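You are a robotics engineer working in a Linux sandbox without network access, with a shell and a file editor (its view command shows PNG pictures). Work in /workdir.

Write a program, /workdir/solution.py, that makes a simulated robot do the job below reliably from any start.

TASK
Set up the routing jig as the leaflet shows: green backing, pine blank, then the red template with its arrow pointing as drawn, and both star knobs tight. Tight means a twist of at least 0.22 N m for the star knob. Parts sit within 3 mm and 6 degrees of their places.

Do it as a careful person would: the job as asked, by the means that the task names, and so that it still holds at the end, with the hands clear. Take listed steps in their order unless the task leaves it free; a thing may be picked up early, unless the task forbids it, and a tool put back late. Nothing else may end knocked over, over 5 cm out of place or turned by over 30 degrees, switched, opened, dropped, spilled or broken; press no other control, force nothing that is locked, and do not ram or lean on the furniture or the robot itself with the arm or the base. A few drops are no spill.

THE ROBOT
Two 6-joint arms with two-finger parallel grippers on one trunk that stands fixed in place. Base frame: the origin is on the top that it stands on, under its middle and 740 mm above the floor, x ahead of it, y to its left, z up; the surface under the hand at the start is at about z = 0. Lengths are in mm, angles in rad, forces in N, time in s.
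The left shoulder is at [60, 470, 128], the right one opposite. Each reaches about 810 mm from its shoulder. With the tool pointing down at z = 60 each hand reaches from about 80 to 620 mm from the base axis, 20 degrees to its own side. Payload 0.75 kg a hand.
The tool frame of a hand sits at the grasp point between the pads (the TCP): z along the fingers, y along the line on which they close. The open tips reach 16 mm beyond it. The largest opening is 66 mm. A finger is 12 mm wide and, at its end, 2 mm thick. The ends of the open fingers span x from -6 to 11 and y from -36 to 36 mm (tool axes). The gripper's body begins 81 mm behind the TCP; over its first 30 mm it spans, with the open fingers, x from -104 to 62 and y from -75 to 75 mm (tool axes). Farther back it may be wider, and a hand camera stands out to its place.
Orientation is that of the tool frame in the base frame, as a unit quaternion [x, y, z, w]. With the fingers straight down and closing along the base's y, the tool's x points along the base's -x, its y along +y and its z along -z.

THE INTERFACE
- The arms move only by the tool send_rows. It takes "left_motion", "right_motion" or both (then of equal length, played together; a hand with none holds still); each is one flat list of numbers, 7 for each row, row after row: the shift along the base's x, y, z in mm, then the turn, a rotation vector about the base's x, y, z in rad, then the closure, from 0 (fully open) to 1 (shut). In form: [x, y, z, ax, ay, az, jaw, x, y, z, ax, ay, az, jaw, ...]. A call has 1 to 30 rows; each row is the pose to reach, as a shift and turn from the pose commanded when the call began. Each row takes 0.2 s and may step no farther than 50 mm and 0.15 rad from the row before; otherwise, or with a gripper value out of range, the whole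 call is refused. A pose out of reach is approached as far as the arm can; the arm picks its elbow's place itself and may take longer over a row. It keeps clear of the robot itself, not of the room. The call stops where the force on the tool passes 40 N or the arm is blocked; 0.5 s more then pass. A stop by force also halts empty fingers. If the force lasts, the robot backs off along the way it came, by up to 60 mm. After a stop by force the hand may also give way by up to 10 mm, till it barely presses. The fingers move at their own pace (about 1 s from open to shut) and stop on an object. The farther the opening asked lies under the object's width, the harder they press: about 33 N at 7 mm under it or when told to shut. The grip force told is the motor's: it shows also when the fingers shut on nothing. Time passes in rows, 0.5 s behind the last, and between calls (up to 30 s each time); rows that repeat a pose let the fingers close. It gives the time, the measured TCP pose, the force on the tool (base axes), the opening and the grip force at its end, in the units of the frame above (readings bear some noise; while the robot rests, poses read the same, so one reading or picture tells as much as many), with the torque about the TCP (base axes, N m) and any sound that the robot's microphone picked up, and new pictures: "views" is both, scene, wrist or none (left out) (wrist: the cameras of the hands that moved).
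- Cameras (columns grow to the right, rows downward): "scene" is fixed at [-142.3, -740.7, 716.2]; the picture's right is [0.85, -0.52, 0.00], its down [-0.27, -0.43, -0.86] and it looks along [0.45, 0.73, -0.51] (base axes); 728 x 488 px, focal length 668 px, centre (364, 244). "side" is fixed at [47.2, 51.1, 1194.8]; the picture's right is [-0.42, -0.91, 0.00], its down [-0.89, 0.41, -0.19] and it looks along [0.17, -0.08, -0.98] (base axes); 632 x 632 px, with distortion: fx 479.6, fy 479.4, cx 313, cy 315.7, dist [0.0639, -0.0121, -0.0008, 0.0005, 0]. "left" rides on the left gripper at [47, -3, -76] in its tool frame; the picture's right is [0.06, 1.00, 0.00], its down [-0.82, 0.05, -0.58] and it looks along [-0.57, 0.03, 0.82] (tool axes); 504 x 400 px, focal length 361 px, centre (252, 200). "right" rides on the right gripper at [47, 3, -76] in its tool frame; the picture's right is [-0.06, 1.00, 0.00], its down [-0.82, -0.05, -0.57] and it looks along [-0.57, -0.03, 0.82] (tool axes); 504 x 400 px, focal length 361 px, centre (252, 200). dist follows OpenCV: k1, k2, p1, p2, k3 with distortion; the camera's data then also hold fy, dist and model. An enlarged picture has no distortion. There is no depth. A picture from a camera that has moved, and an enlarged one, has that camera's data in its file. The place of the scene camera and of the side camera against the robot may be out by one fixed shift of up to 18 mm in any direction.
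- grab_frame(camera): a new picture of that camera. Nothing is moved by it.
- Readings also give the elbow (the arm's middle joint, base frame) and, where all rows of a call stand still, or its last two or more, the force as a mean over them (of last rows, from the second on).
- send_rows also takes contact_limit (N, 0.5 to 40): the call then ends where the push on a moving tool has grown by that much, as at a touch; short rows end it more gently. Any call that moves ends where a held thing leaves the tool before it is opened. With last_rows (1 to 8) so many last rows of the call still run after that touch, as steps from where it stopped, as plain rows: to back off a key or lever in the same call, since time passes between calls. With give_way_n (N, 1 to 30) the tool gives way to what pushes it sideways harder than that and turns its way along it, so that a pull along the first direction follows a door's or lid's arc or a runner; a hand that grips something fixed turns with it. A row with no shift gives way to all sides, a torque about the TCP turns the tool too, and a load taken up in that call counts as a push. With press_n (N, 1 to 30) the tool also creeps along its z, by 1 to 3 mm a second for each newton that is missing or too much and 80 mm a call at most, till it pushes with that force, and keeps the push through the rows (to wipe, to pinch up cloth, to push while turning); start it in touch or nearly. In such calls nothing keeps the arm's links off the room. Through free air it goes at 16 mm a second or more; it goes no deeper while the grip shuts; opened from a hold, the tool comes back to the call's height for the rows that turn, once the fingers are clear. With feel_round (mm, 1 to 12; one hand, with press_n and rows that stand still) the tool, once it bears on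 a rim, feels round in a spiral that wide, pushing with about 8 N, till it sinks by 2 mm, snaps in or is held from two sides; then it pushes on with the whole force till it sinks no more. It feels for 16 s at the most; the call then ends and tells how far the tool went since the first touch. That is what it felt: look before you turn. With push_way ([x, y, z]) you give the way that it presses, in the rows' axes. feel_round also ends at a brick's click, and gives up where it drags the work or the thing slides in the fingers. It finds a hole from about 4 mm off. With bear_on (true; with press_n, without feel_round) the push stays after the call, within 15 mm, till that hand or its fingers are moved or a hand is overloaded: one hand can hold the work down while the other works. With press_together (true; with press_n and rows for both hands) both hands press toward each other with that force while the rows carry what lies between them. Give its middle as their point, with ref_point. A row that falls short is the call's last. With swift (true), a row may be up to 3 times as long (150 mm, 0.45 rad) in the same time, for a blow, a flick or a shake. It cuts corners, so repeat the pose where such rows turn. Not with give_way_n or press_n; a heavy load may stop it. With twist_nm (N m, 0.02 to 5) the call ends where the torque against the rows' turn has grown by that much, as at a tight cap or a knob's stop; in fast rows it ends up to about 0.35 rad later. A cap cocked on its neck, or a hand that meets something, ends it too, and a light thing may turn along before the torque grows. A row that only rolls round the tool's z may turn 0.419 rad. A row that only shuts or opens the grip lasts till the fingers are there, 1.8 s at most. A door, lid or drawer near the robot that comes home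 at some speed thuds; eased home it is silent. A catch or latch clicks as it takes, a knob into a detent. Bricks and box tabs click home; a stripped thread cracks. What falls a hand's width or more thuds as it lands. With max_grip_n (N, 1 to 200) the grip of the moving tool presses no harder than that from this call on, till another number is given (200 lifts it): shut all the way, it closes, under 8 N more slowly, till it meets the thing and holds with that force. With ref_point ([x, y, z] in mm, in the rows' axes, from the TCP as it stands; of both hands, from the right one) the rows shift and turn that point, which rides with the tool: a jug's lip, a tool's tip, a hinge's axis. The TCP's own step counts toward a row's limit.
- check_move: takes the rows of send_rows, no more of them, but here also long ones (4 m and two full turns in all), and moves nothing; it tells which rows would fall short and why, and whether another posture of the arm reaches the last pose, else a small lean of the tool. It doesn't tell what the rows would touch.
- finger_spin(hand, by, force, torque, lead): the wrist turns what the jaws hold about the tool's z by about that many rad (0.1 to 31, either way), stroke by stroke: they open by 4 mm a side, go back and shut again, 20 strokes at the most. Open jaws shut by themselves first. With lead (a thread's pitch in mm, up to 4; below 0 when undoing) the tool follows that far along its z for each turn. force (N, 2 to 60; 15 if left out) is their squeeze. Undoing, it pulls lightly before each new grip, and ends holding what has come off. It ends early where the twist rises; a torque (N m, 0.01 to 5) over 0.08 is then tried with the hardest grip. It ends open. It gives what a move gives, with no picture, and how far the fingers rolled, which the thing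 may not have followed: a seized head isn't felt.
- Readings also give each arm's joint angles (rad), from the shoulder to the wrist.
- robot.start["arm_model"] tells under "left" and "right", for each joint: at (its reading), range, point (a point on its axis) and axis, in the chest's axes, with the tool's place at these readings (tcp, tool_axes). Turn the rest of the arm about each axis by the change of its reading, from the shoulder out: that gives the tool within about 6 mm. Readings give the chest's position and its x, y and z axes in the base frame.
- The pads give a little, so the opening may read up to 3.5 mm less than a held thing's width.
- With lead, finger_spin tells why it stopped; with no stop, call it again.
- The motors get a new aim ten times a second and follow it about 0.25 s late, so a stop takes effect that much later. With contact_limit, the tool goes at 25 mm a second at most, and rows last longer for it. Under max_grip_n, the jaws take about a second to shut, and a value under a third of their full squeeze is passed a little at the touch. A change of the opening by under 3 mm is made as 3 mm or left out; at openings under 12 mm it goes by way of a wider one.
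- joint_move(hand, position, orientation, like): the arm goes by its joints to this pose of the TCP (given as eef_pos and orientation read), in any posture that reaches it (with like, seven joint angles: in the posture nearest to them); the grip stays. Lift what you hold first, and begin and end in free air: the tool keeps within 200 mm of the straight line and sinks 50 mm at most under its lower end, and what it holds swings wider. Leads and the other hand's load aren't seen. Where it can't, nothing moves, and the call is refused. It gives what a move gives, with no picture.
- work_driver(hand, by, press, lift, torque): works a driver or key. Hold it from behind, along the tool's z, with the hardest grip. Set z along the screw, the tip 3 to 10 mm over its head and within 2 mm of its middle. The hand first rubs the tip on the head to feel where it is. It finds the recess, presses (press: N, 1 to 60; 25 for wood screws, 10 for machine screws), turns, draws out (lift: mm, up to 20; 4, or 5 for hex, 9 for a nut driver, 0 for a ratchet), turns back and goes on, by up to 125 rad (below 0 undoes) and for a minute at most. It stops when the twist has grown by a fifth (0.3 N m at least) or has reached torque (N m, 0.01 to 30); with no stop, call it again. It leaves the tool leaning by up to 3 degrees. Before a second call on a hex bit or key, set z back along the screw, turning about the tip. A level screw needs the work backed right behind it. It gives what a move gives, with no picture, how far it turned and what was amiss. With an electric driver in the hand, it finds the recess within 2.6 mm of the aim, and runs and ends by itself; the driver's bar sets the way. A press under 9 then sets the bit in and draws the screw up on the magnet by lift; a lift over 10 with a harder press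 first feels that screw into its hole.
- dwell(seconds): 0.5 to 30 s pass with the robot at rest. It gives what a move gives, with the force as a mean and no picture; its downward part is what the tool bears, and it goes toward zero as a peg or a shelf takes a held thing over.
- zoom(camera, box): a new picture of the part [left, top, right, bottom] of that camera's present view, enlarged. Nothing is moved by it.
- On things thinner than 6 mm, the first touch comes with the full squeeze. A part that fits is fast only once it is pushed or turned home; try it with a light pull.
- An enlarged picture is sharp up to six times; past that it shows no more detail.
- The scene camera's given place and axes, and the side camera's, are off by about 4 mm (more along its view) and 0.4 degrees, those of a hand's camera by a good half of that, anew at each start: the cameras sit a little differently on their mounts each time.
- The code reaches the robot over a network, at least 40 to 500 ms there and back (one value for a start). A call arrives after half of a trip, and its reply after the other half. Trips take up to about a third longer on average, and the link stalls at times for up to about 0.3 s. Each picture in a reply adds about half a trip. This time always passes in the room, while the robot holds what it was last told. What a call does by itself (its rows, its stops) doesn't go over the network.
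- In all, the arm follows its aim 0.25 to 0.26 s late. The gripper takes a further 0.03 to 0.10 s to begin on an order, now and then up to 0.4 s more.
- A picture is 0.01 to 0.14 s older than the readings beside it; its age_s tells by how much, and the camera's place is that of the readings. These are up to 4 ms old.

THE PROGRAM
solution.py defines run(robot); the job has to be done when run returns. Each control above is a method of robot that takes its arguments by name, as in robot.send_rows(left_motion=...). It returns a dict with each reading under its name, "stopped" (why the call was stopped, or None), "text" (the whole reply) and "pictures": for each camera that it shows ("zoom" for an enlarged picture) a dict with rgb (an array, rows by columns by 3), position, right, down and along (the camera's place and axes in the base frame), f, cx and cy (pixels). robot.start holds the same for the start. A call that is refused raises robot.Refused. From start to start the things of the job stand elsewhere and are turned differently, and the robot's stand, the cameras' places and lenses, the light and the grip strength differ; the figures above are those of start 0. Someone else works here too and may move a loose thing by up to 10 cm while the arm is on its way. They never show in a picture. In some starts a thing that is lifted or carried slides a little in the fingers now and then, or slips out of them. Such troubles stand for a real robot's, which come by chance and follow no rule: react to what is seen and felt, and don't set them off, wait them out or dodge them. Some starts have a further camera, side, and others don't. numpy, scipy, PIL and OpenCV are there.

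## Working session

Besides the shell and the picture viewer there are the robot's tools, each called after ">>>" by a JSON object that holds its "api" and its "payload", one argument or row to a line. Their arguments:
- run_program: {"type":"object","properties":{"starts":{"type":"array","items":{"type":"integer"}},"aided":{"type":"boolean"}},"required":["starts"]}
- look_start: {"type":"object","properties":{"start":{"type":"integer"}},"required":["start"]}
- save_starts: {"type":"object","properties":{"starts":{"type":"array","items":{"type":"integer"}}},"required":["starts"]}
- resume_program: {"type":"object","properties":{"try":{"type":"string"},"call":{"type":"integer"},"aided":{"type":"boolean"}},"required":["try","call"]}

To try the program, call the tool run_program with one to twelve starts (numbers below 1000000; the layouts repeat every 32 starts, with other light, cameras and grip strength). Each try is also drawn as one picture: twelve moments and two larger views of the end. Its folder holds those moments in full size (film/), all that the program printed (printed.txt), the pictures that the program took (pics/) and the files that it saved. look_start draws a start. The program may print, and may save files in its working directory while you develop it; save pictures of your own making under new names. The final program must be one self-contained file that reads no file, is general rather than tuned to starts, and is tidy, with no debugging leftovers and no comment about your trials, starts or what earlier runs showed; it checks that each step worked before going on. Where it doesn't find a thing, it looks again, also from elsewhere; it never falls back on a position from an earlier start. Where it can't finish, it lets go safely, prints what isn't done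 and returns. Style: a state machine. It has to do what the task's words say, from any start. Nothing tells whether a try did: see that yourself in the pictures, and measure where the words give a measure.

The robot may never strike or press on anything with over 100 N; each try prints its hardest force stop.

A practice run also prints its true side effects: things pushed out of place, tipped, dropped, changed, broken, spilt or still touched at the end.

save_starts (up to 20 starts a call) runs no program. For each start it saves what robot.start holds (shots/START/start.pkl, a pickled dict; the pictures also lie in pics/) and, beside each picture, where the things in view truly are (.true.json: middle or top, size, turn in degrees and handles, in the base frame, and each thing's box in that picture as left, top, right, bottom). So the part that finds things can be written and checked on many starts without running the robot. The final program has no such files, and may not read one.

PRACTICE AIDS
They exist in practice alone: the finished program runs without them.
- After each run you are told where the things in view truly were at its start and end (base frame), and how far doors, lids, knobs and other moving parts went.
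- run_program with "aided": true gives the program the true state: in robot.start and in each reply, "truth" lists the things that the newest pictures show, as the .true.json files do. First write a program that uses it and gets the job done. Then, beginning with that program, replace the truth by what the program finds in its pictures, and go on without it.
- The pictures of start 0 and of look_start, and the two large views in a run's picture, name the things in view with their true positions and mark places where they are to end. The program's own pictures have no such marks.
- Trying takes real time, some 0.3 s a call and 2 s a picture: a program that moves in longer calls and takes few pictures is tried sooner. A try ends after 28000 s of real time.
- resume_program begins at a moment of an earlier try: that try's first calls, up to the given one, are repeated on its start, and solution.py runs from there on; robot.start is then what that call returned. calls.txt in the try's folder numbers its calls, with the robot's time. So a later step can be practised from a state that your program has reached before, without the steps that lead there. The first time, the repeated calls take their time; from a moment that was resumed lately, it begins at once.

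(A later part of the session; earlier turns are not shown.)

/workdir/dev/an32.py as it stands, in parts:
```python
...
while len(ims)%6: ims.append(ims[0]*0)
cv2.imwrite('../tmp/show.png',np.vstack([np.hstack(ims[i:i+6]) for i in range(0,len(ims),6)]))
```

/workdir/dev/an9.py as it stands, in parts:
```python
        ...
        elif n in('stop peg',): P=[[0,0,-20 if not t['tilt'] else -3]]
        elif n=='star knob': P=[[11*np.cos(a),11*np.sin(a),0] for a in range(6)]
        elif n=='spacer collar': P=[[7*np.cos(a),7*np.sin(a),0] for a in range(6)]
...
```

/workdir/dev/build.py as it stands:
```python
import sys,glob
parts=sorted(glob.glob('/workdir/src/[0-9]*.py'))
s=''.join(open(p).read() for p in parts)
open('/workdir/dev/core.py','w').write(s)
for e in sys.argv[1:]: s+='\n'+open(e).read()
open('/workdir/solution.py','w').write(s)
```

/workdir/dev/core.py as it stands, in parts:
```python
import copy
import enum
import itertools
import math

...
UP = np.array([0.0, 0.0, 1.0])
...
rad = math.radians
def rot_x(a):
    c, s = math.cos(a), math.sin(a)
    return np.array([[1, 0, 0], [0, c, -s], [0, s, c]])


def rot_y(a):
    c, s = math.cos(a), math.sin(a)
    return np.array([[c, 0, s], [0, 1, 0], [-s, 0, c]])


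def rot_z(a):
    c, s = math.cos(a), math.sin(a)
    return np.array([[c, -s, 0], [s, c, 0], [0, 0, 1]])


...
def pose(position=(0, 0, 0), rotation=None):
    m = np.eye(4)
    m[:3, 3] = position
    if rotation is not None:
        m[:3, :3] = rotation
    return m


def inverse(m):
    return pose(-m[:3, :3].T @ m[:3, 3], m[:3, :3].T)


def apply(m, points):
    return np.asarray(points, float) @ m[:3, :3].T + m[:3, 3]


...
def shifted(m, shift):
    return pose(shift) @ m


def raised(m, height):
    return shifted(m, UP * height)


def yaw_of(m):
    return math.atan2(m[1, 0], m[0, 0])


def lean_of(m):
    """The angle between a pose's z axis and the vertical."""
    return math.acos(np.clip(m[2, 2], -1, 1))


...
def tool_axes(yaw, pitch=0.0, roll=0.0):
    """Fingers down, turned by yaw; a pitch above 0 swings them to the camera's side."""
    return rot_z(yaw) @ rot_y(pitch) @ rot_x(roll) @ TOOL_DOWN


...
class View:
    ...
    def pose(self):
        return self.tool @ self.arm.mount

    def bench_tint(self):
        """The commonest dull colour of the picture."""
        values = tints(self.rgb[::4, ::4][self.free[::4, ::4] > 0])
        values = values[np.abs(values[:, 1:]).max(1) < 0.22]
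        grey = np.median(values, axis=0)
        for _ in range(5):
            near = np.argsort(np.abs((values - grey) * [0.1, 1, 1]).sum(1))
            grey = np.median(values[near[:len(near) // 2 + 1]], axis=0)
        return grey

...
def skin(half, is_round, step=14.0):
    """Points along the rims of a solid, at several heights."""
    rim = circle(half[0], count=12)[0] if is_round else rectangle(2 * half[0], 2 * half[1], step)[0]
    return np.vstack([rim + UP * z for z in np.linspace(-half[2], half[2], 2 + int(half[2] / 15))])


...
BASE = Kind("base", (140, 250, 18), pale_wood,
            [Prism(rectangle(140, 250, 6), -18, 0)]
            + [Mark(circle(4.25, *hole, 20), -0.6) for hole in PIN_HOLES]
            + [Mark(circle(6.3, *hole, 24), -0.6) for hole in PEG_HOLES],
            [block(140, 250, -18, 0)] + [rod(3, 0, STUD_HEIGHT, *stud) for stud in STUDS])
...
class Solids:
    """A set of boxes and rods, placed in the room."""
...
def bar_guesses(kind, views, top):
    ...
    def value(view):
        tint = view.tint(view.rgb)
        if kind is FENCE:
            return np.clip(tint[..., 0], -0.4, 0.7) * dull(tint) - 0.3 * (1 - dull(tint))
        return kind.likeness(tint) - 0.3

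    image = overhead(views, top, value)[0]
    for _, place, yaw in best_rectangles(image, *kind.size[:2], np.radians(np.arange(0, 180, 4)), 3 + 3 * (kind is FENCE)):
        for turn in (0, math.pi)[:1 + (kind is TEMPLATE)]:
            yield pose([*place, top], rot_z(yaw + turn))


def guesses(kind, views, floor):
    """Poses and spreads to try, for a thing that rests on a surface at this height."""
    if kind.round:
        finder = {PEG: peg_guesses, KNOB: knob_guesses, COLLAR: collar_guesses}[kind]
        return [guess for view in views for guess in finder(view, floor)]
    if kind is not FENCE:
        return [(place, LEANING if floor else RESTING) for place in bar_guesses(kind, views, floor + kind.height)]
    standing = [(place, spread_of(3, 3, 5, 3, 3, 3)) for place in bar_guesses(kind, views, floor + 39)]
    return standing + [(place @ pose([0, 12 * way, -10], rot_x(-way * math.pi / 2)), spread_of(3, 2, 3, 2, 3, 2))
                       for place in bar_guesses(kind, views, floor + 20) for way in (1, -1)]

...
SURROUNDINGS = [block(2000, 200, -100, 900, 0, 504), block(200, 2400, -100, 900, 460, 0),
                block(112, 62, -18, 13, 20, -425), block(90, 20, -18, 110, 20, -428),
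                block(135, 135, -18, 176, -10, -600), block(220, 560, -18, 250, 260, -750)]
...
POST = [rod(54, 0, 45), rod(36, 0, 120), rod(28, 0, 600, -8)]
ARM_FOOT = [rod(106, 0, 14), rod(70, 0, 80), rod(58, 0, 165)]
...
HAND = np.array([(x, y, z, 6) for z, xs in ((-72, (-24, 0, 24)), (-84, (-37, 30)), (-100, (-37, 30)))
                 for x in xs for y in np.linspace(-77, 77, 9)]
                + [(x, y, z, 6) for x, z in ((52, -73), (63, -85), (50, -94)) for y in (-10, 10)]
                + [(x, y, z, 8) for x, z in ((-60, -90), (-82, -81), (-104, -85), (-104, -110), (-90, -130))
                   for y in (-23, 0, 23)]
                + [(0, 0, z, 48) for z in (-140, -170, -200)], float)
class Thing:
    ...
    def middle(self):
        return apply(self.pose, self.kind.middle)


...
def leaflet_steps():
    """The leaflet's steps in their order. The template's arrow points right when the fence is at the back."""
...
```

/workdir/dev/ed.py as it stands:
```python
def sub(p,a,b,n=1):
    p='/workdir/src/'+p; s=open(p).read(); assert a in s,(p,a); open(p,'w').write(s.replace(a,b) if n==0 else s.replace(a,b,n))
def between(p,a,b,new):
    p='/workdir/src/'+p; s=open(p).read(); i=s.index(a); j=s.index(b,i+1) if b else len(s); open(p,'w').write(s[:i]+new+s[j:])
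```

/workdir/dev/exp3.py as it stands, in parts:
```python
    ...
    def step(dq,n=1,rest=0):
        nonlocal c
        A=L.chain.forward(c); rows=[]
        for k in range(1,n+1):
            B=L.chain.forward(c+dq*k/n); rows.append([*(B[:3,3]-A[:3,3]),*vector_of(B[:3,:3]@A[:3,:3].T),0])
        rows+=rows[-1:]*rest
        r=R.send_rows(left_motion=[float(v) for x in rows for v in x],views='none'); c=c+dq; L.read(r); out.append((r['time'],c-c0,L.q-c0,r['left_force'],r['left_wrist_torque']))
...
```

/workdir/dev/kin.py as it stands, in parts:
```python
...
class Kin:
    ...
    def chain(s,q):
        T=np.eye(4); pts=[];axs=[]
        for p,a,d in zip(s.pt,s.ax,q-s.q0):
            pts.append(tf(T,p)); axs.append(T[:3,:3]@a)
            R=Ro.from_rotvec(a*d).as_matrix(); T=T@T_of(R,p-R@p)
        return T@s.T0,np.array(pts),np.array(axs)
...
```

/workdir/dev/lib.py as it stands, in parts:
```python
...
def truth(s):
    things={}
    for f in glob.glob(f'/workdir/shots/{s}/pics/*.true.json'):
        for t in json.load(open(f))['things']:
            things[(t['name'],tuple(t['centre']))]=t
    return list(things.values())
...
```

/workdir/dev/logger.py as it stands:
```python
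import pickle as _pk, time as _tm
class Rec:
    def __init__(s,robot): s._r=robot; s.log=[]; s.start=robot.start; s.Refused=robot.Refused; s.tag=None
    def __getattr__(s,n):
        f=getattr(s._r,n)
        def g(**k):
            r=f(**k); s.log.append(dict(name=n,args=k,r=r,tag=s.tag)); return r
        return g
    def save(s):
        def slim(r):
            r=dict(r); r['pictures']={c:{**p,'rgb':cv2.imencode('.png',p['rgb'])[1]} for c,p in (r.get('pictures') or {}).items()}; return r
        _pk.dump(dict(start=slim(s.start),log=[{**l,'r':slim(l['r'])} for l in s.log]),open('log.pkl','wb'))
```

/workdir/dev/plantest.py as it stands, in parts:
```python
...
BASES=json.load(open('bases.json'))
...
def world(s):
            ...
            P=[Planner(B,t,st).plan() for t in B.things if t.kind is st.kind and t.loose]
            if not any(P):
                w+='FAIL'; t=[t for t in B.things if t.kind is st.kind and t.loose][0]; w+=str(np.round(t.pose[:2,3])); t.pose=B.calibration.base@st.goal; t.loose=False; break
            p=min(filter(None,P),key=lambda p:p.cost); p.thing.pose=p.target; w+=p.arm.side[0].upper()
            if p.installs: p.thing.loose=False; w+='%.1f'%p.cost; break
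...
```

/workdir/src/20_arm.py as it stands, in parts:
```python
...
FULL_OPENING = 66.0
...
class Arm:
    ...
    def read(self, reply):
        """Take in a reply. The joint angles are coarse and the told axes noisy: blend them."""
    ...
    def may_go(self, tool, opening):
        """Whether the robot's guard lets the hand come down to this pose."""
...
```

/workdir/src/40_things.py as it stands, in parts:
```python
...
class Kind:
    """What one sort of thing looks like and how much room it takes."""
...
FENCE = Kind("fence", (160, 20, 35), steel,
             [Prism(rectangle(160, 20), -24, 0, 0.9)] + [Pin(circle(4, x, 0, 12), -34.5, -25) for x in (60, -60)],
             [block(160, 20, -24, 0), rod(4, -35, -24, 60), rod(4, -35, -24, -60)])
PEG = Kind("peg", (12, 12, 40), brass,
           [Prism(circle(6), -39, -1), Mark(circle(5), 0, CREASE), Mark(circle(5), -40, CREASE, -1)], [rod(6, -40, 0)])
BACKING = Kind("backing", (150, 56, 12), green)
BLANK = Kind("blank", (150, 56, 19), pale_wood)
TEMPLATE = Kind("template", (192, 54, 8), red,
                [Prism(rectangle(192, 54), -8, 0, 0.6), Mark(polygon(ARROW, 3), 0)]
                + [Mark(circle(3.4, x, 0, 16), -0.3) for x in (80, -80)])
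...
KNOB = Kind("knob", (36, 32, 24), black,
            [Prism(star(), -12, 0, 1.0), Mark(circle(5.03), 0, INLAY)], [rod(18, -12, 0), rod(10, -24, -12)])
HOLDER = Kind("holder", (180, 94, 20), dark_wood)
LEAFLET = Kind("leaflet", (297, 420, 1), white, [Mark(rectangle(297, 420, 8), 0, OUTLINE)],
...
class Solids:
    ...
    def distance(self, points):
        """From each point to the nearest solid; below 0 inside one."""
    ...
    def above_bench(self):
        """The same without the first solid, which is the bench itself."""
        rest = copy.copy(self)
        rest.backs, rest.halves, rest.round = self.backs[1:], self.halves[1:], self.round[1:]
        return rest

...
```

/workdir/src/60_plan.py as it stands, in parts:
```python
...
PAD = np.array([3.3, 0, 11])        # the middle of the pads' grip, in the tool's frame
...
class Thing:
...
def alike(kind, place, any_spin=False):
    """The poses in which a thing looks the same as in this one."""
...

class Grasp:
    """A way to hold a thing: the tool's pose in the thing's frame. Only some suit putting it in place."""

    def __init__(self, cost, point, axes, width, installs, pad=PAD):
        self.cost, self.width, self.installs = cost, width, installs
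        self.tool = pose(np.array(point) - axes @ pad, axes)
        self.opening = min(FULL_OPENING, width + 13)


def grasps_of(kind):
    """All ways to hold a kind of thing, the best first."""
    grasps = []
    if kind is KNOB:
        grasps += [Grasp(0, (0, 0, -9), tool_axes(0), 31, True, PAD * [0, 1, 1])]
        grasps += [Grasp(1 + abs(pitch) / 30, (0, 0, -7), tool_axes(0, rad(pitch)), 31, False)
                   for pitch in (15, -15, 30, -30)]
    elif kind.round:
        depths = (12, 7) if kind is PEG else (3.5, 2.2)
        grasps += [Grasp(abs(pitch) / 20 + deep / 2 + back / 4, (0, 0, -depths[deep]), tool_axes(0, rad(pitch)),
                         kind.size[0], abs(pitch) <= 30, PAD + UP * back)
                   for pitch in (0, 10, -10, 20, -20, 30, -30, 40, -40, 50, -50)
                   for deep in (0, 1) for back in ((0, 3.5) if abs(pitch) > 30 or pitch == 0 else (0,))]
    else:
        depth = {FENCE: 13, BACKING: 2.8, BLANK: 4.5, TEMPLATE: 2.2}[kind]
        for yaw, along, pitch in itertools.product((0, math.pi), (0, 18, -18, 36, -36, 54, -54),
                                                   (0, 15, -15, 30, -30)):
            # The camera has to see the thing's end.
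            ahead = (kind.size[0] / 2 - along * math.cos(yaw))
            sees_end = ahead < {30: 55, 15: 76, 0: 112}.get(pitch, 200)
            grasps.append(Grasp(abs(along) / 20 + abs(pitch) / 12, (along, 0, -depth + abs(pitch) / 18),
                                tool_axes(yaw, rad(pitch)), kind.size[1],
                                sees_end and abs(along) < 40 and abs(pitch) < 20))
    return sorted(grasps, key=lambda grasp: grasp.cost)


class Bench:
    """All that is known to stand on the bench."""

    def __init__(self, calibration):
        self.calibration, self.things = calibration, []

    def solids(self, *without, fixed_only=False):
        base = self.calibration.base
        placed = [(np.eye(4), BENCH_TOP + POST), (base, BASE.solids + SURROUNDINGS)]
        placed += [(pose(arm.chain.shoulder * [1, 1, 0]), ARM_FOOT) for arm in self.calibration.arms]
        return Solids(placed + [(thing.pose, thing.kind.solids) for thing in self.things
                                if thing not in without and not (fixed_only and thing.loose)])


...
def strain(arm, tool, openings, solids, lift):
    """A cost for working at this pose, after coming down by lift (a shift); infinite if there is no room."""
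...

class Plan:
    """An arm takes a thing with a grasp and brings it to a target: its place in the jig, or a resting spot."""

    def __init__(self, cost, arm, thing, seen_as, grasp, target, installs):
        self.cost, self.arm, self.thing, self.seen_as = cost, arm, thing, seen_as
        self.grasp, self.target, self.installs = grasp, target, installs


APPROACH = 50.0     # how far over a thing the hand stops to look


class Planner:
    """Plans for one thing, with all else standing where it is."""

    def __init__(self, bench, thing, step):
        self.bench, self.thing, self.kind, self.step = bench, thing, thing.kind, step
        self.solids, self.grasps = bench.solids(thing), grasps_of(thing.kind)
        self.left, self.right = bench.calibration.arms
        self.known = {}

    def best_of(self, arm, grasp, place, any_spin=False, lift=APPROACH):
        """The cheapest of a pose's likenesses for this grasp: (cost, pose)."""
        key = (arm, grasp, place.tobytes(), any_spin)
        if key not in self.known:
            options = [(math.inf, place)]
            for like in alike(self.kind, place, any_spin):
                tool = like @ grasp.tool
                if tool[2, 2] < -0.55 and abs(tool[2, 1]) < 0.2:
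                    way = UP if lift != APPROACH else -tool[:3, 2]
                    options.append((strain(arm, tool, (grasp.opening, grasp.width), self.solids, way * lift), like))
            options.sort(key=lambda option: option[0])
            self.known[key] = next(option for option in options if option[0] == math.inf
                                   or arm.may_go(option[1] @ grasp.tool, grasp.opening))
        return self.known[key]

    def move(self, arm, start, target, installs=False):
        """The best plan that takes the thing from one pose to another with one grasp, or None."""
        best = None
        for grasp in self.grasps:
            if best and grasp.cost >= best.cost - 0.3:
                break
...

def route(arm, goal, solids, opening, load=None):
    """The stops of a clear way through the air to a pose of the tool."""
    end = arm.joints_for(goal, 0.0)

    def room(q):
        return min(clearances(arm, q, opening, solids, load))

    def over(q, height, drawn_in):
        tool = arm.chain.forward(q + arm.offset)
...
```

```bash
cd /workdir/dev && cat > maps.py <<'E'
from plantest import *
def mapof(s,k=0.85):
    B,arms=world(s); im=np.full((int(640*k),int(900*k),3),255,np.uint8)
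    P=lambda p:np.int32(np.c_[(660-p[:,1])*k,(600-p[:,0])*k])
    def poly(T,solids,c):
        for fr,half,r in solids: cv2.polylines(im,[cv2.convexHull(P(apply(T@fr,skin(half,r))))],True,c,2)
    poly(B.calibration.base,BASE.solids+SURROUNDINGS,(0,120,200)); poly(np.eye(4),POST,(0,0,0)); poly(pose([60,470,0]),ARM_FOOT,(0,0,0))
    for t in B.things:
        poly(t.pose,t.kind.solids,(255,0,0) if t.loose else (120,120,120)); cv2.putText(im,t.kind.name[:4]+('*' if lean_of(t.pose)>.2 else ''),tuple(P(t.middle[None])[0]),0,.5,(0,0,255),1)
    cv2.putText(im,str(s),(5,25),0,1,(0,0,0),2); return im
ims=[mapof(int(s)) for s in sys.argv[1:]]
cv2.imwrite('../tmp/show.png',np.vstack([np.hstack(ims[i:i+2]) for i in range(0,len(ims),2)]))
for s in sys.argv[1:]:
    for t in truth(int(s)):
        if t['name'] in N and t['tilt']>3: print(s,t['name'],t['centre'],t['yaw'],t['tilt'],t['size'])
E
python3 maps.py 2 7 12 14 23 31
```

```text
7 stop peg [444.0, 267.0, 6.0] 89.0 90 [12.0, 12.0, 40.0]
14 aluminum fence [192.0, -29.0, 10.0] 89.0 90 [160.0, 20.0, 35.0]
14 stop peg [248.0, -103.0, 6.0] 16.0 90 [12.0, 12.0, 40.0]
```

View /workdir/tmp/show.png

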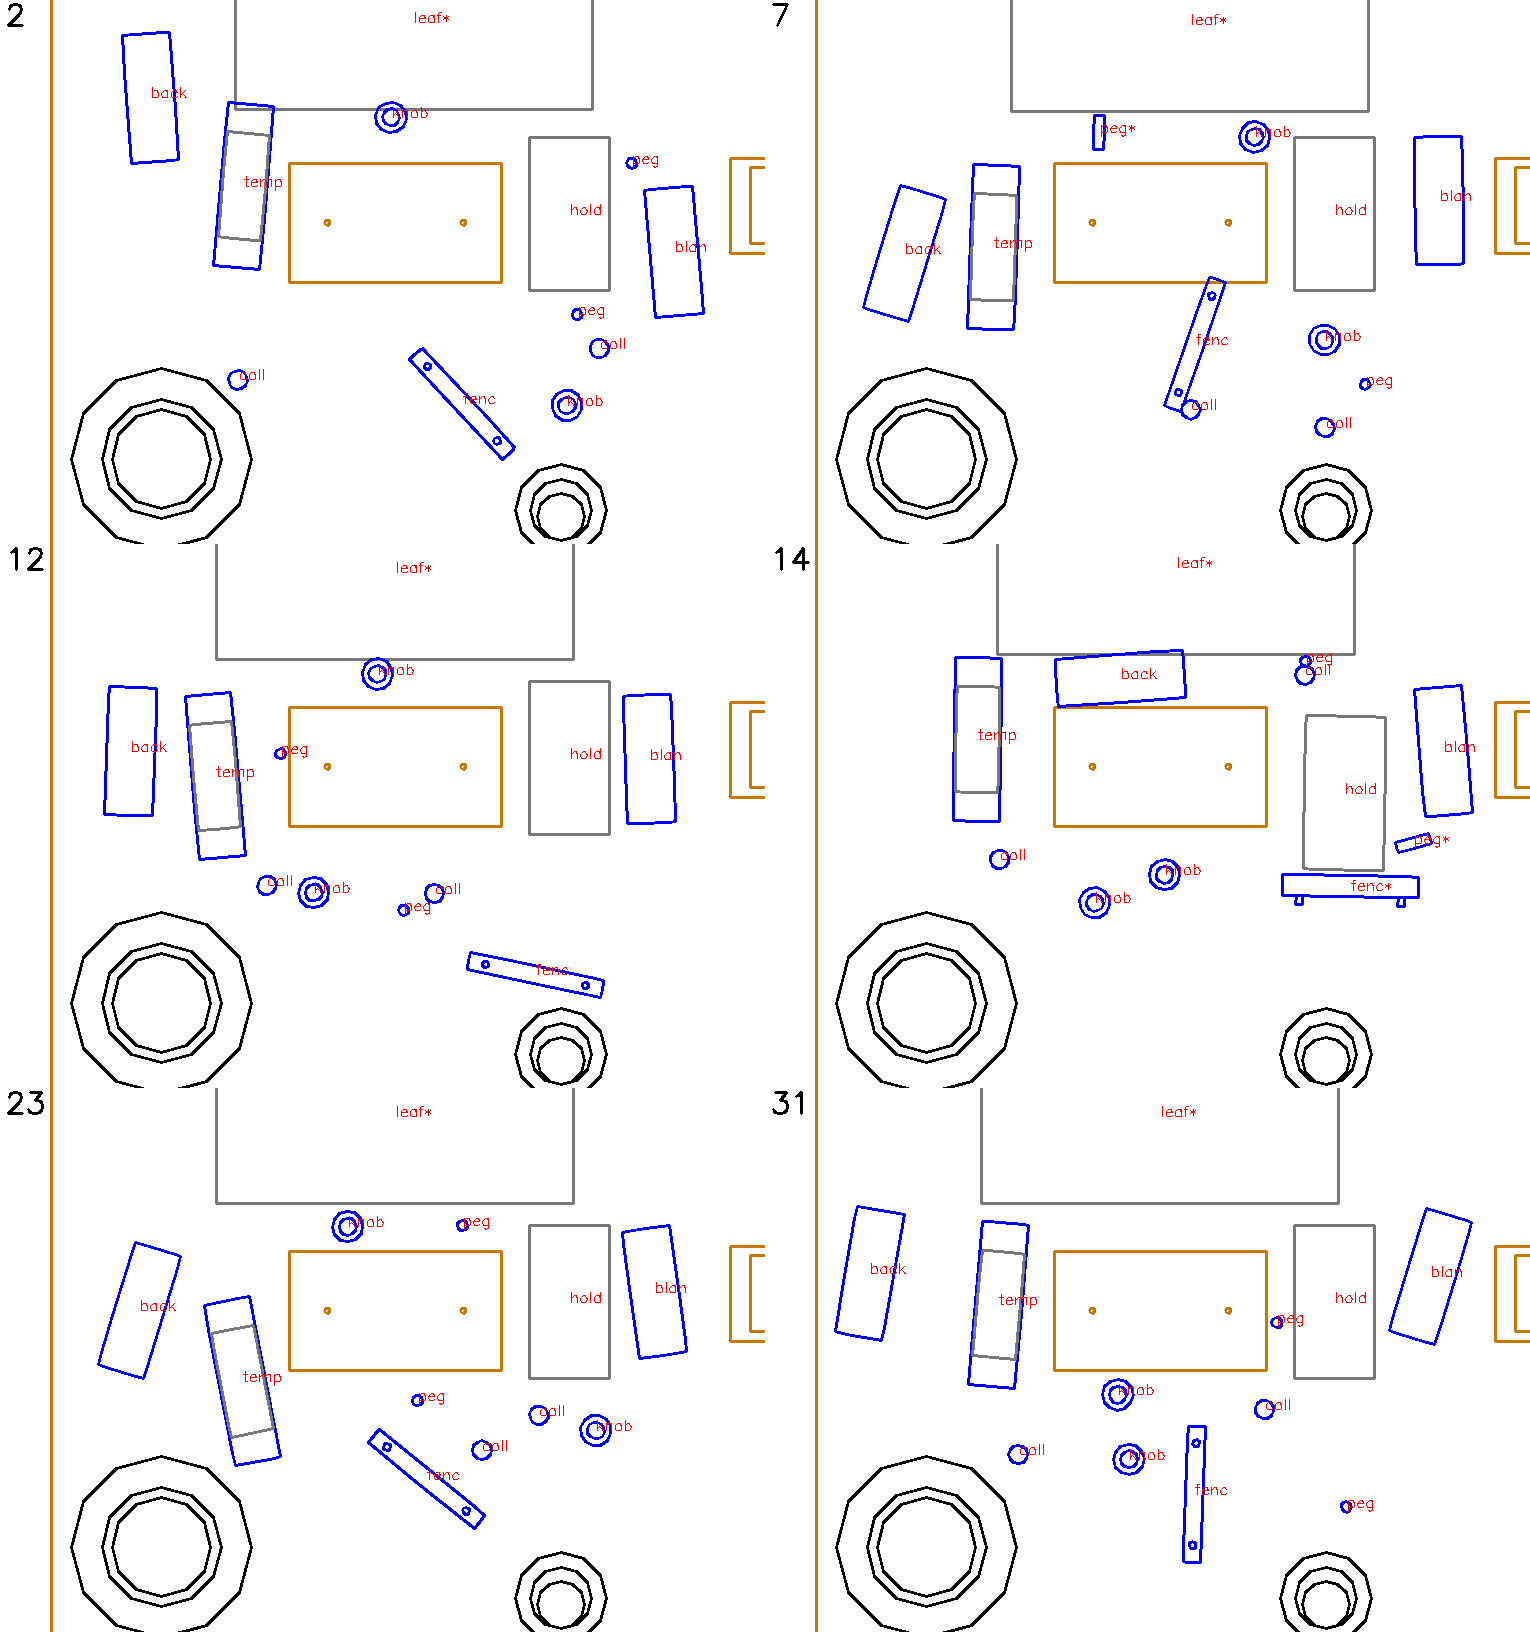

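```bash
cd /workdir/dev && python3 - <<'E'
from ed import *
between('60_plan.py','class Grasp:','class Bench:','''class Grasp:
    """A way to hold a thing. Only some suit putting it in its place.

    tool is the tool's pose in the frame of the held thing. The fingers may come down rolled
    against the thing, at the pose entry; it rights itself between them as they shut.
    """

    def __init__(self, cost, point, axes, width, installs=False, pad=PAD, roll=0):
        rolled = axes @ rot_x(rad(roll))
        self.cost, self.width, self.installs = cost + 2 * bool(roll), width, installs and not roll
        self.tool, self.entry = (pose(np.array(point) - turn @ pad, turn) for turn in (axes, rolled))
        self.opening = min(FULL_OPENING, width + 13 + abs(roll) / 2)


def grasps_of(kind):
    """All ways to hold a kind of thing, the best first."""
    grasps = []
    if kind is KNOB:
        grasps += [Grasp(0, (0, 0, -9), tool_axes(0), 31, True, PAD * [0, 1, 1])]
        grasps += [Grasp(1 + abs(pitch) / 30, (0, 0, -7), tool_axes(0, rad(pitch)), 31, roll=roll)
                   for pitch in (0, 15, -15, 30, -30, 42, -42) for roll in (0, 12, -12)]
    elif kind.round:
        depths = (12, 7) if kind is PEG else (3.5, 2.2)
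        for pitch, deep, back in itertools.product((0, 10, -10, 20, -20, 30, -30, 40, -40, 50, -50, 60, -60), (0, 1), (0, 3.5)):
            if abs(pitch) > 30 or pitch == 0 or not back:
                grasps.append(Grasp(abs(pitch) / 20 + deep / 2 + back / 4, (0, 0, -depths[deep]), tool_axes(0, rad(pitch)),
                                    kind.size[0], abs(pitch) <= 30, PAD + UP * back))
        grasps += [Grasp(4 + abs(pitch - 90) / 30, kind.middle, tool_axes(0, rad(pitch * way)), kind.size[0], pad=PAD + UP * 3)
                   for pitch in (75, 90, 105) for way in (1, -1)]
    else:
        depth, most_roll = {FENCE: (13, 12), BACKING: (2.8, 5), BLANK: (4.5, 6), TEMPLATE: (2.2, 4)}[kind]
        for yaw, along, pitch, roll in itertools.product((0, math.pi), (0, 18, -18, 36, -36, 54, -54),
                                                         (0, 15, -15, 30, -30, 42, -42), (0, most_roll, -most_roll)):
            # The camera has to see the thing's end.
            ahead = (kind.size[0] / 2 - along * math.cos(yaw))
            sees_end = ahead < {15: 76, 0: 112}.get(pitch, 200)
            grasps.append(Grasp(abs(along) / 20 + abs(pitch) / 12, (along, 0, -depth + abs(pitch) / 18),
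                                tool_axes(yaw, rad(pitch)), kind.size[1],
                                sees_end and abs(along) < 40 and abs(pitch) < 20, roll=roll))
    return sorted(grasps, key=lambda grasp: grasp.cost)


# Ways to set both fingertips on a board, to drag it.
TOUCHES = [Grasp(abs(pitch) / 20, (0, 0, 0), tool_axes(rad(yaw), rad(pitch)), 27,
                 pad=np.array([3.4 - 4.9 * np.sign(pitch), 0, 16.1]))
           for pitch in (0, 15, -15, 30, -30) for yaw in (90, -90, 0, 180)]


''')
between('60_plan.py','class Plan:','def route(','''class Plan:
    """An arm takes a thing with a grasp and brings it to a target: its place in the jig, or a resting spot."""

    def __init__(self, cost, arm, thing, seen_as, grasp, target, installs=False):
        self.cost, self.arm, self.thing, self.seen_as = cost, arm, thing, seen_as
        self.grasp, self.target, self.installs = grasp, target, installs


APPROACH = 50.0     # how far over a thing the hand stops to look


class Planner:
    """Plans for one thing, with all else standing where it is."""

    def __init__(self, bench, thing, step, *ignored):
        self.bench, self.thing, self.kind, self.step = bench, thing, thing.kind, step
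        self.solids, self.grasps = bench.solids(thing, *ignored), grasps_of(thing.kind)
        self.left, self.right = bench.calibration.arms
        self.known = {}

    def best_of(self, arm, grasp, place, drop=None):
        """The cheapest of a pose's likenesses, as (cost, pose): to take the thing there, or to leave it after a drop."""
        key = (arm, grasp, place.tobytes(), drop)
        if key not in self.known:
            options = [(math.inf, place, None)]
            for like in alike(self.kind, place, any_spin=bool(drop)):
                tool = like @ (grasp.tool if drop else grasp.entry)
                if tool[2, 2] < -0.45 and abs(tool[2, 1]) < 0.55:
                    lift = UP * drop if drop else -tool[:3, 2] * APPROACH
                    options.append((strain(arm, tool, (grasp.opening, grasp.width), self.solids, lift), like, tool))
            options.sort(key=lambda option: option[0])
            self.known[key] = next((cost, like) for cost, like, tool in options
                                   if cost == math.inf or arm.may_go(tool, grasp.opening))
        return self.known[key]

    def move(self, arm, start, target, installs=False):
        """The best plan that takes the thing from one pose to another with one grasp, or None."""
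        best = None
        for grasp in self.grasps:
            if best and grasp.cost >= best.cost - 0.3:
                break
            if grasp.installs or not installs:
                taking, seen_as = self.best_of(arm, grasp, start)
                if taking < math.inf:
                    release = raised(target, self.step.release) if installs else target
                    leaving, left_as = self.best_of(arm, grasp, release, self.step.hover if installs else 40)
                    cost = grasp.cost + taking + leaving
                    if cost < (best.cost if best else math.inf):
                        best = Plan(cost, arm, self.thing, seen_as, grasp, target @ inverse(release) @ left_as, installs)
        return best

    def install(self, start):
        return self.move(self.left, start, self.bench.calibration.base @ self.step.goal, True)

    def spots(self, arm, turn, count):
        """Roomy poses, in the given attitude, that this arm and the left one reach. A board may lie on the holder."""
        grid = np.stack(np.meshgrid(np.arange(130, 460, 20.0), np.arange(-110, 520, 20.0)), -1).reshape(-1, 2)
        away = np.array([np.linalg.norm(grid - one.chain.shoulder[:2], axis=1) for one in (arm, self.left)])
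        ahead = np.abs(grid[:, 1] - self.left.chain.shoulder[1]) < 3.4 * (grid[:, 0] - self.left.chain.shoulder[0])
        usable = (away.max(0) < 575) & (away.min(0) > 260) & ahead
        grid, away = grid[usable], away.max(0)[usable]
        sides = self.solids.above_bench()
        room = sides.distance(np.c_[grid, np.full(len(grid), 6.0)])
        detour = np.linalg.norm(grid - self.thing.pose[:2, 3], axis=1)
        worth = np.minimum(room, 70) - 0.25 * np.maximum(away - 530, 0) - 0.03 * detour
        options = []
        for i in np.argsort(-worth)[:40]:
            for yaw in np.radians(np.arange(0, 180, 30))[:1 if self.kind.round and turn[2, 2] > 0.9 else 6]:
                place = pose(rotation=rot_z(yaw) @ turn)
                points = apply(place, self.kind.points)
                place[:3, 3] = [*(grid[i] - apply(place, self.kind.middle)[:2]), -points[:, 2].min()]
                gap = sides.distance(points + place[:3, 3]).min()
                if gap > 12:
                    options.append((worth[i] + min(gap, 40), place))
        spots = [place for _, place in sorted(options, key=lambda option: -option[0])[:count]]
        if self.kind in BOARDS:
            tops = [raised(thing.pose, self.kind.height) for thing in self.bench.things if thing.kind is HOLDER]
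            spots += [top for top in tops if sides.distance(apply(raised(top, 4), self.kind.points)).min() > 3]
        return spots

    def by_way_of(self, start, turn, onward, count=12):
        """A plan to a resting spot for which the function onward is true."""
        for arm in (self.left, self.right):
            if any(self.best_of(arm, grasp, start)[0] < math.inf for grasp in self.grasps):
                for spot in self.spots(arm, turn, count):
                    plan = self.move(arm, start, spot)
                    if plan and onward(spot):
                        plan.cost += 6
                        return plan
        return None

    def put_away(self, arm, grasp):
        """A plan that stands the thing, which is held with this grasp, on a free spot."""
        for spot in self.spots(arm, np.eye(3), 30):
            cost, left_as = self.best_of(arm, grasp, spot, 40)
            if cost < math.inf:
                return Plan(cost, arm, self.thing, self.thing.pose, grasp, left_as)
        return None

    def stand_up(self, start):
        return self.by_way_of(start, np.eye(3), self.install)

    def drag(self):
        """A plan that drags a board over the bench to where it can be taken."""
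        start, sides = self.thing.pose, self.solids.above_bench()
        if self.kind not in BOARDS or lean_of(start) > 0.05:
            return None
        points = apply(raised(start, 3), self.kind.points)
        least = min(sides.distance(points).min() - 0.5, 2)
        for length, heading in itertools.product((12, 25, 45, 80), np.radians(np.arange(0, 360, 45))):
            shift = rot_z(yaw_of(start) + heading)[:, 0] * length
            if min(sides.distance(points + shift * t).min() for t in np.linspace(0, 1, 8)) < least:
                continue
            for arm, touch in itertools.product((self.left, self.right), TOUCHES):
                cost, seen_as = self.best_of(arm, touch, start)
                if cost + strain(arm, shifted(seen_as @ touch.tool, shift), [touch.opening], self.solids, UP * 40) < 5:
                    if self.install(shifted(start, 0.7 * shift)) or self.stand_up(shifted(start, 0.7 * shift)):
                        return Plan(12, arm, self.thing, seen_as, touch, shifted(seen_as, shift))
                    break
        return None

    def plan(self):
        """The first move of the shortest way from the thing's pose to its place in the jig, or None."""
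        start = self.thing.pose
        return (self.install(start) or self.stand_up(start) or self.drag()
                or self.by_way_of(start, attitude(start), self.stand_up))

    def make_room(self):
        """A plan that moves away a loose neighbour which is in the way."""
        others = [other for other in self.bench.things if other.loose and other is not self.thing]
        for other in sorted(others, key=lambda other: np.linalg.norm(other.middle - self.thing.middle))[:4]:
            def frees(spot):
                moved = Bench(self.bench.calibration)
                moved.things = self.bench.things + [Thing(other.kind, spot)]
                return Planner(moved, self.thing, self.step, other).plan()

            if Planner(self.bench, self.thing, self.step, other).plan():
                plan = Planner(self.bench, other, None).by_way_of(other.pose, attitude(other.pose), frees)
                if plan:
                    return plan
        return None


def attitude(place):
    """How a thing rests, whatever its heading: upright, or on one of its sides."""
    flat = 0 if abs(place[2, 0]) < 0.7 else 1
    return np.round(rot_z(flat * math.pi / 2 - math.atan2(place[1, flat], place[0, flat])) @ place[:3, :3])


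''')
sub('40_things.py','HOLDER = Kind(','BOARDS = (BACKING, BLANK, TEMPLATE)\nHOLDER = Kind(')
s=open('plantest.py').read()
s=s.replace('''            if not any(P):
''','''            if not any(P): P=[Planner(B,t,st).make_room() for t in B.things if t.kind is st.kind and t.loose]; w+='m'
            if not any(P):
''').replace("w+=p.arm.side[0].upper()","w+=p.arm.side[0].upper()+('d' if p.grasp in TOUCHES else 'r' if not np.allclose(p.grasp.entry,p.grasp.tool) else '')")
open('plantest.py','w').write(s)
E
cd .. && python3 dev/build.py dev/logger.py dev/devrun.py; cd dev; timeout 550 python3 plantest.py 2 7 12 23 31 6 14
```

```text
2 fen:L1.5 peg:L0.1 peg:L1.3 bac:L0.8 bla:RL0.8 tem:L1.1 col:L1.9 col:L2.7 kno:L0.3 kno:LL0.0 3s
7 fen:L0.2 peg:L1.2 peg:LLL0.0 bac:L0.9 bla:RL0.9 tem:L1.1 col:L1.9 col:L3.5 kno:L0.0 kno:L0.2 2s
12 fen:LrL0.2 peg:L0.1 peg:L0.0 bac:L1.4 bla:LrL0.8 tem:L1.1 col:L1.0 col:L1.9 kno:L0.2 kno:L1.0 3s
23 fen:L0.3 peg:L0.1 peg:L0.0 bac:L0.9 bla:RL0.9 tem:L1.1 col:L1.0 col:L1.0 kno:L0.1 kno:L0.8 2s
31 fen:L1.1 peg:L0.1 peg:L1.7 bac:LrL1.8 bla:LL0.8 tem:L1.1 col:L1.0 col:L2.3 kno:L0.0 kno:L0.1 3s
6 fen:L0.2 peg:L0.1 peg:L0.7 bac:L0.9 bla:L1.1 tem:L1.1 col:L1.0 col:L1.9 kno:L0.1 kno:LL0.0 2s
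14 fen:mFAIL[209. -29.] peg:L0.8 peg:LLL0.0 bac:LdL2.9 bla:RrL0.9 tem:L1.1 col:L1.0 col:L1.9 kno:L0.0 kno:L0.4 5s
```

```bash
cd /workdir/dev && python3 - <<'E'
from ed import *
sub('10_geom.py','import enum\n','import enum\nimport functools\n')
sub('60_plan.py','def grasps_of(kind):','@functools.cache\ndef grasps_of(kind):')
between('60_plan.py','''    return sorted(grasps, key=lambda grasp: grasp.cost)''','class Bench:','''    if kind is FENCE:
        grasps += [Grasp(1 + abs(along) / 20 + abs(pitch) / 40, (along, 0, -12),
                         rot_x(math.pi / 2) @ tool_axes(yaw, rad(pitch)), 24, pad=PAD + UP)
                   for yaw in (0, math.pi) for along in (0, 20, -20, 38, -38) for pitch in (0, 20, -20, 40, -40, 50, -50)]
    body = Solids([(np.eye(4), kind.solids)])
    return sorted((grasp for grasp in grasps if (body.distance(apply(grasp.tool, HAND[:, :3])) > HAND[:, 3] + 3).all()),
                  key=lambda grasp: grasp.cost)


def touches_on(thing):
    """Ways to set both fingertips on top of a long thing, to drag it."""
    body = apply(thing.pose, thing.kind.hulls[0])
    top = pose([*body.mean(0)[:2], body[:, 2].max()], rot_z(yaw_of(thing.pose)))
    back = inverse(thing.pose) @ top
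    return [Grasp(abs(pitch) / 20, back[:3, 3], back[:3, :3] @ tool_axes(rad(yaw), rad(pitch)), 27,
                  pad=np.array([3.4 + 4.9 * np.sign(pitch), 0, 16.1]))
            for pitch in (0, 15, -15, 30, -30) for yaw in (90, -90, 0, 180)[:2 if thing.kind is FENCE else 4]]


''')
between('60_plan.py','    def by_way_of(','    def put_away(','''    def by_way_of(self, start, turn, onward):
        """The best plan to a resting spot from which the function onward finds a further plan."""
        plans = []
        for arm in (self.left, self.right):
            if any(self.best_of(arm, grasp, start)[0] < math.inf for grasp in self.grasps):
                moves = (self.move(arm, start, spot) for spot in self.spots(arm, turn, 12))
                pairs = ((plan, onward(plan.target)) for plan in moves if plan)
                for plan, further in itertools.islice((pair for pair in pairs if pair[1]), 3):
                    plan.cost += 5 + further.cost
                    plans.append(plan)
        return min(plans, key=lambda plan: plan.cost, default=None)

''')
between('60_plan.py','    def stand_up(self, start):','    def make_room(','''    def stand_up(self, start):
        """A plan that leads to the jig by way of a spot where the thing stands upright."""
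        plan = self.by_way_of(start, np.eye(3), self.install)
        if plan is None and self.kind is FENCE and abs(start[2, 0]) < 0.7 and start[2, 2] < 0.7:
            # One grasp cannot roll the fence from its side on to its pins: it goes by way of its end.
            return self.by_way_of(start, rot_y(-math.pi / 2), self.stand_up)
        return plan

    def onward(self, start):
        return self.install(start) or self.stand_up(start)

    def drag(self):
        """A plan that drags a long thing over the bench to where it can be taken."""
        start, sides = self.thing.pose, self.solids.above_bench()
        points = apply(raised(start, 3), self.kind.points)
        if self.kind.round or points[:, 2].max() > 30:
            return None
        least = min(sides.distance(points).min() - 0.5, 2)
        for length, heading in itertools.product((14, 28, 45, 80), np.radians(np.arange(0, 360, 45))):
            shift = rot_z(yaw_of(start) + heading)[:, 0] * length
            if min(sides.distance(points + shift * t).min() for t in np.linspace(0, 1, 8)) < least:
                continue
            for touch, arm in itertools.product(touches_on(self.thing), (self.left, self.right)):
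                tools = (start @ touch.tool, shifted(start @ touch.tool, shift))
                if all(strain(arm, tool, [touch.opening], self.solids, UP * APPROACH) < 2
                       and arm.may_go(tool, touch.opening) for tool in tools):
                    if self.onward(shifted(start, 0.7 * shift)):
                        return Plan(12, arm, self.thing, start, touch, shifted(start, shift), drags=True)
                    break
        return None

    def plan(self):
        """The first move of the shortest way from the thing's pose to its place in the jig, or None."""
        start = self.thing.pose
        return self.onward(start) or self.drag() or self.by_way_of(start, attitude(start), self.stand_up)

''')
sub('60_plan.py','''target, installs=False):
        self.cost, self.arm''','''target, installs=False, drags=False):
        self.cost, self.arm''')
sub('60_plan.py','self.grasp, self.target, self.installs = grasp, target, installs','self.grasp, self.target, self.installs, self.drags = grasp, target, installs, drags')
s=open('plantest.py').read().replace("p.grasp in TOUCHES","p.drags").replace("range(5)","range(6)")
s=s.replace("w+=p.arm.side[0].upper()+","V and print('   ',p.thing.kind.name,p.arm.side,round(p.cost,1),'tilt',round(180-lean_of(p.seen_as@p.grasp.entry)*57.3),round(180-lean_of(p.target@p.grasp.tool)*57.3),p.grasp.tool[:3,3],p.thing.middle,round(lean_of(p.target)*57.3)); w+=p.arm.side[0].upper()+").replace("BASES=","V=os.environ.get('V'); BASES=")
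open('plantest.py','w').write(s)
E
cd .. && python3 dev/build.py dev/logger.py dev/devrun.py; cd dev; python3 - <<'E'
from core import *
for p in (30,-30):
    A=tool_axes(0,rad(p)); print(p,[(x,(A@[x,0,16.1])[2].round(1)) for x in (-1.5,8.3)])
E
V=1 timeout 550 python3 plantest.py 14 7 12 31 | grep -v "left [0-3]\.[0-9] "
```

```text
30 [(-1.5, np.float64(-14.7)), (8.3, np.float64(-9.8))]
-30 [(-1.5, np.float64(-13.2)), (8.3, np.float64(-18.1))]
    peg left 21.2 tilt 15 15 [ 14.38   0.   -19.56] [190.  90.   6.] 90
    peg left 11.0 tilt 30 60 [-10.91   0.    -1.89] [170. 110.  20.] 0
    backing left 12 tilt 0 0 [ 0.  -3.4 16.1] [452.57 232.82   6.  ] 0
    blank right 8.6 tilt 6 0 [3.3 0.  6.5] [307.  -22.   29.5] 0
14 fen:mFAIL[209. -29.] peg:L0.8 peg:LLL0.0 bac:LdL2.0 bla:RrL0.9 tem:L1.1 col:L1.0 col:L1.9 kno:L0.0 kno:L0.4 67s
    peg left 19.2 tilt 0 0 [ 14.    0.  -23.3] [450. 470.   6.] 90
    peg left 9.8 tilt 30 60 [-10.91   0.    -1.89] [450. 510.  20.] 0
    blank right 7.0 tilt 0 0 [3.3 0.  6.5] [348.  -10.   29.5] 0
7 fen:L0.2 peg:L1.2 peg:LLL0.1 bac:L0.9 bla:RL0.9 tem:L1.1 col:L1.9 col:L3.5 kno:L0.0 kno:L0.2 4s
    fence left 9.8 tilt 32 30 [-2.64  0.   -0.16] [190.   30.   17.5] 0
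    blank right 6.8 tilt 0 0 [-14.7   0.    6.5] [190.   30.    9.5] 0
12 fen:LrL0.1 peg:L0.1 peg:L0.0 bac:L1.4 bla:RL0.8 tem:L1.1 col:L1.0 col:L1.9 kno:L0.2 kno:L1.0 3s
    backing left 17.5 tilt 30 30 [-62.36   0.     6.74] [410. 510.   6.] 0
    blank right 6.3 tilt 0 0 [3.3 0.  6.5] [210.  -30.    9.5] 0
31 fen:L1.1 peg:L0.1 peg:L1.7 bac:LrL1.8 bla:RL0.8 tem:L1.1 col:L1.0 col:L2.3 kno:L0.0 kno:L0.1 3s
```

```bash
cd /workdir/dev && python3 - <<'E'
from ed import *
sub('60_plan.py','3.4 + 4.9 * np.sign','3.4 - 4.9 * np.sign')
E
cd .. && python3 dev/build.py dev/logger.py dev/devrun.py; cd dev; cat > an33.py <<'E'
from plantest import *
B,arms=world(14); f=[t for t in B.things if t.kind is FENCE][0]; st=leaflet_steps()[0]
P=Planner(B,f,st); print(len(P.grasps), f.pose)
for arm in arms: print(arm.side,[(round(g.cost,1),round(P.best_of(arm,g,f.pose)[0],1)) for g in P.grasps if P.best_of(arm,g,f.pose)[0]<1e9])
side=P.spots(arms[0],attitude(f.pose),5); ends=P.spots(arms[0],rot_y(-math.pi/2),5); print(len(side),len(ends))
for s in side[:3]: print('side',s[:3,3],sum(P.best_of(arms[0],g,s)[0]<1e9 for g in P.grasps),[bool(P.move(arms[0],s,e)) for e in ends])
for e in ends: print('end',e[:3,3],sum(P.best_of(arms[0],g,e,40)[0]<1e9 for g in P.grasps),sum(P.best_of(arms[0],g,e)[0]<1e9 for g in P.grasps),bool(P.stand_up(e)))
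print(P.drag())
E
python3 an33.py
```

```text
344 [[  0.02  -0.     1.   209.5 ]
 [  1.     0.    -0.02 -29.31]
 [  0.     1.     0.    10.  ]
 [  0.     0.     0.     1.  ]]
left []
right []
5 5
side [330.  492.5  10. ] 22 [True, False, False, False, False]
side [350.  492.5  10. ] 21 [True, False, False, False, False]
side [370.  492.5  10. ] 20 [True, False, False, False, False]
end [152.5 110.   80. ] 10 1 False
end [154.84 101.25  80.  ] 2 0 False
end [161.25  94.84  80.  ] 15 11 False
end [170.   92.5  80. ] 15 15 True
end [178.75  94.84  80.  ] 21 15 True
None
```

```bash
cd /workdir/dev && python3 - <<'E'
from ed import *
between('60_plan.py','        options = []\n        for i in np.argsort(-worth)[:40]:','        if self.kind in BOARDS:','''        options = []
        while len(options) < count and worth.max() > -20:
            i = np.argmax(worth)
            for yaw in np.radians(np.arange(0, 180, 30))[:1 if self.kind.round and turn[2, 2] > 0.9 else 6]:
                place = pose(rotation=rot_z(yaw) @ turn)
                points = apply(place, self.kind.points)
                place[:3, 3] = [*(grid[i] - apply(place, self.kind.middle)[:2]), -points[:, 2].min()]
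                gap = sides.distance(points + place[:3, 3]).min()
                if gap > 10:
                    options.append((worth[i] + min(gap, 40), place))
            worth[np.linalg.norm(grid - grid[i], axis=1) < 35] = -math.inf
        spots = [place for _, place in sorted(options, key=lambda option: -option[0])]
''')
sub('60_plan.py','self.spots(arm, turn, 12)','self.spots(arm, turn, 20)')
E
cd .. && python3 dev/build.py dev/logger.py dev/devrun.py; cd dev; cat > an33.py <<'E'
from plantest import *
B,arms=world(14); f=[t for t in B.things if t.kind is FENCE][0]; st=leaflet_steps()[0]
P=Planner(B,f,st)
for dx in (-14,-28,-45):
  for dy in (0,40,80):
    s=shifted(f.pose,[dx,dy,0]); t=time.time()
    print(dx,dy,[sum(P.best_of(a,g,s)[0]<1e9 for g in P.grasps) for a in arms],bool(P.stand_up(s)),time.time()-t)
for touch in touches_on(f): print([round(strain(a,f.pose@touch.tool,[40],P.solids,UP*50),1) for a in arms])
E
python3 an33.py
```

```text
-14 0 [np.int64(13), np.int64(16)] True 1.4856438636779785
-14 40 [np.int64(21), np.int64(12)] True 0.33837389945983887
-14 80 [np.int64(24), np.int64(9)] True 0.7540369033813477
-28 0 [np.int64(5), np.int64(11)] True 0.13700509071350098
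-28 40 [np.int64(8), np.int64(5)] False 0.11028814315795898
-28 80 [np.int64(15), np.int64(1)] True 0.20928072929382324
-45 0 [0, np.int64(2)] False 0.05526542663574219
-45 40 [np.int64(2), 0] False 0.03760814666748047
-45 80 [np.int64(6), 0] False 0.047141075134277344
[np.float64(0.2), np.float64(0.2)]
[np.float64(0.1), np.float64(0.1)]
[inf, inf]
[np.float64(0.1), np.float64(0.1)]
[np.float64(0.2), np.float64(0.2)]
[inf, inf]
[inf, inf]
[np.float64(0.1), np.float64(0.1)]
[np.float64(0.2), np.float64(0.2)]
[inf, inf]
```

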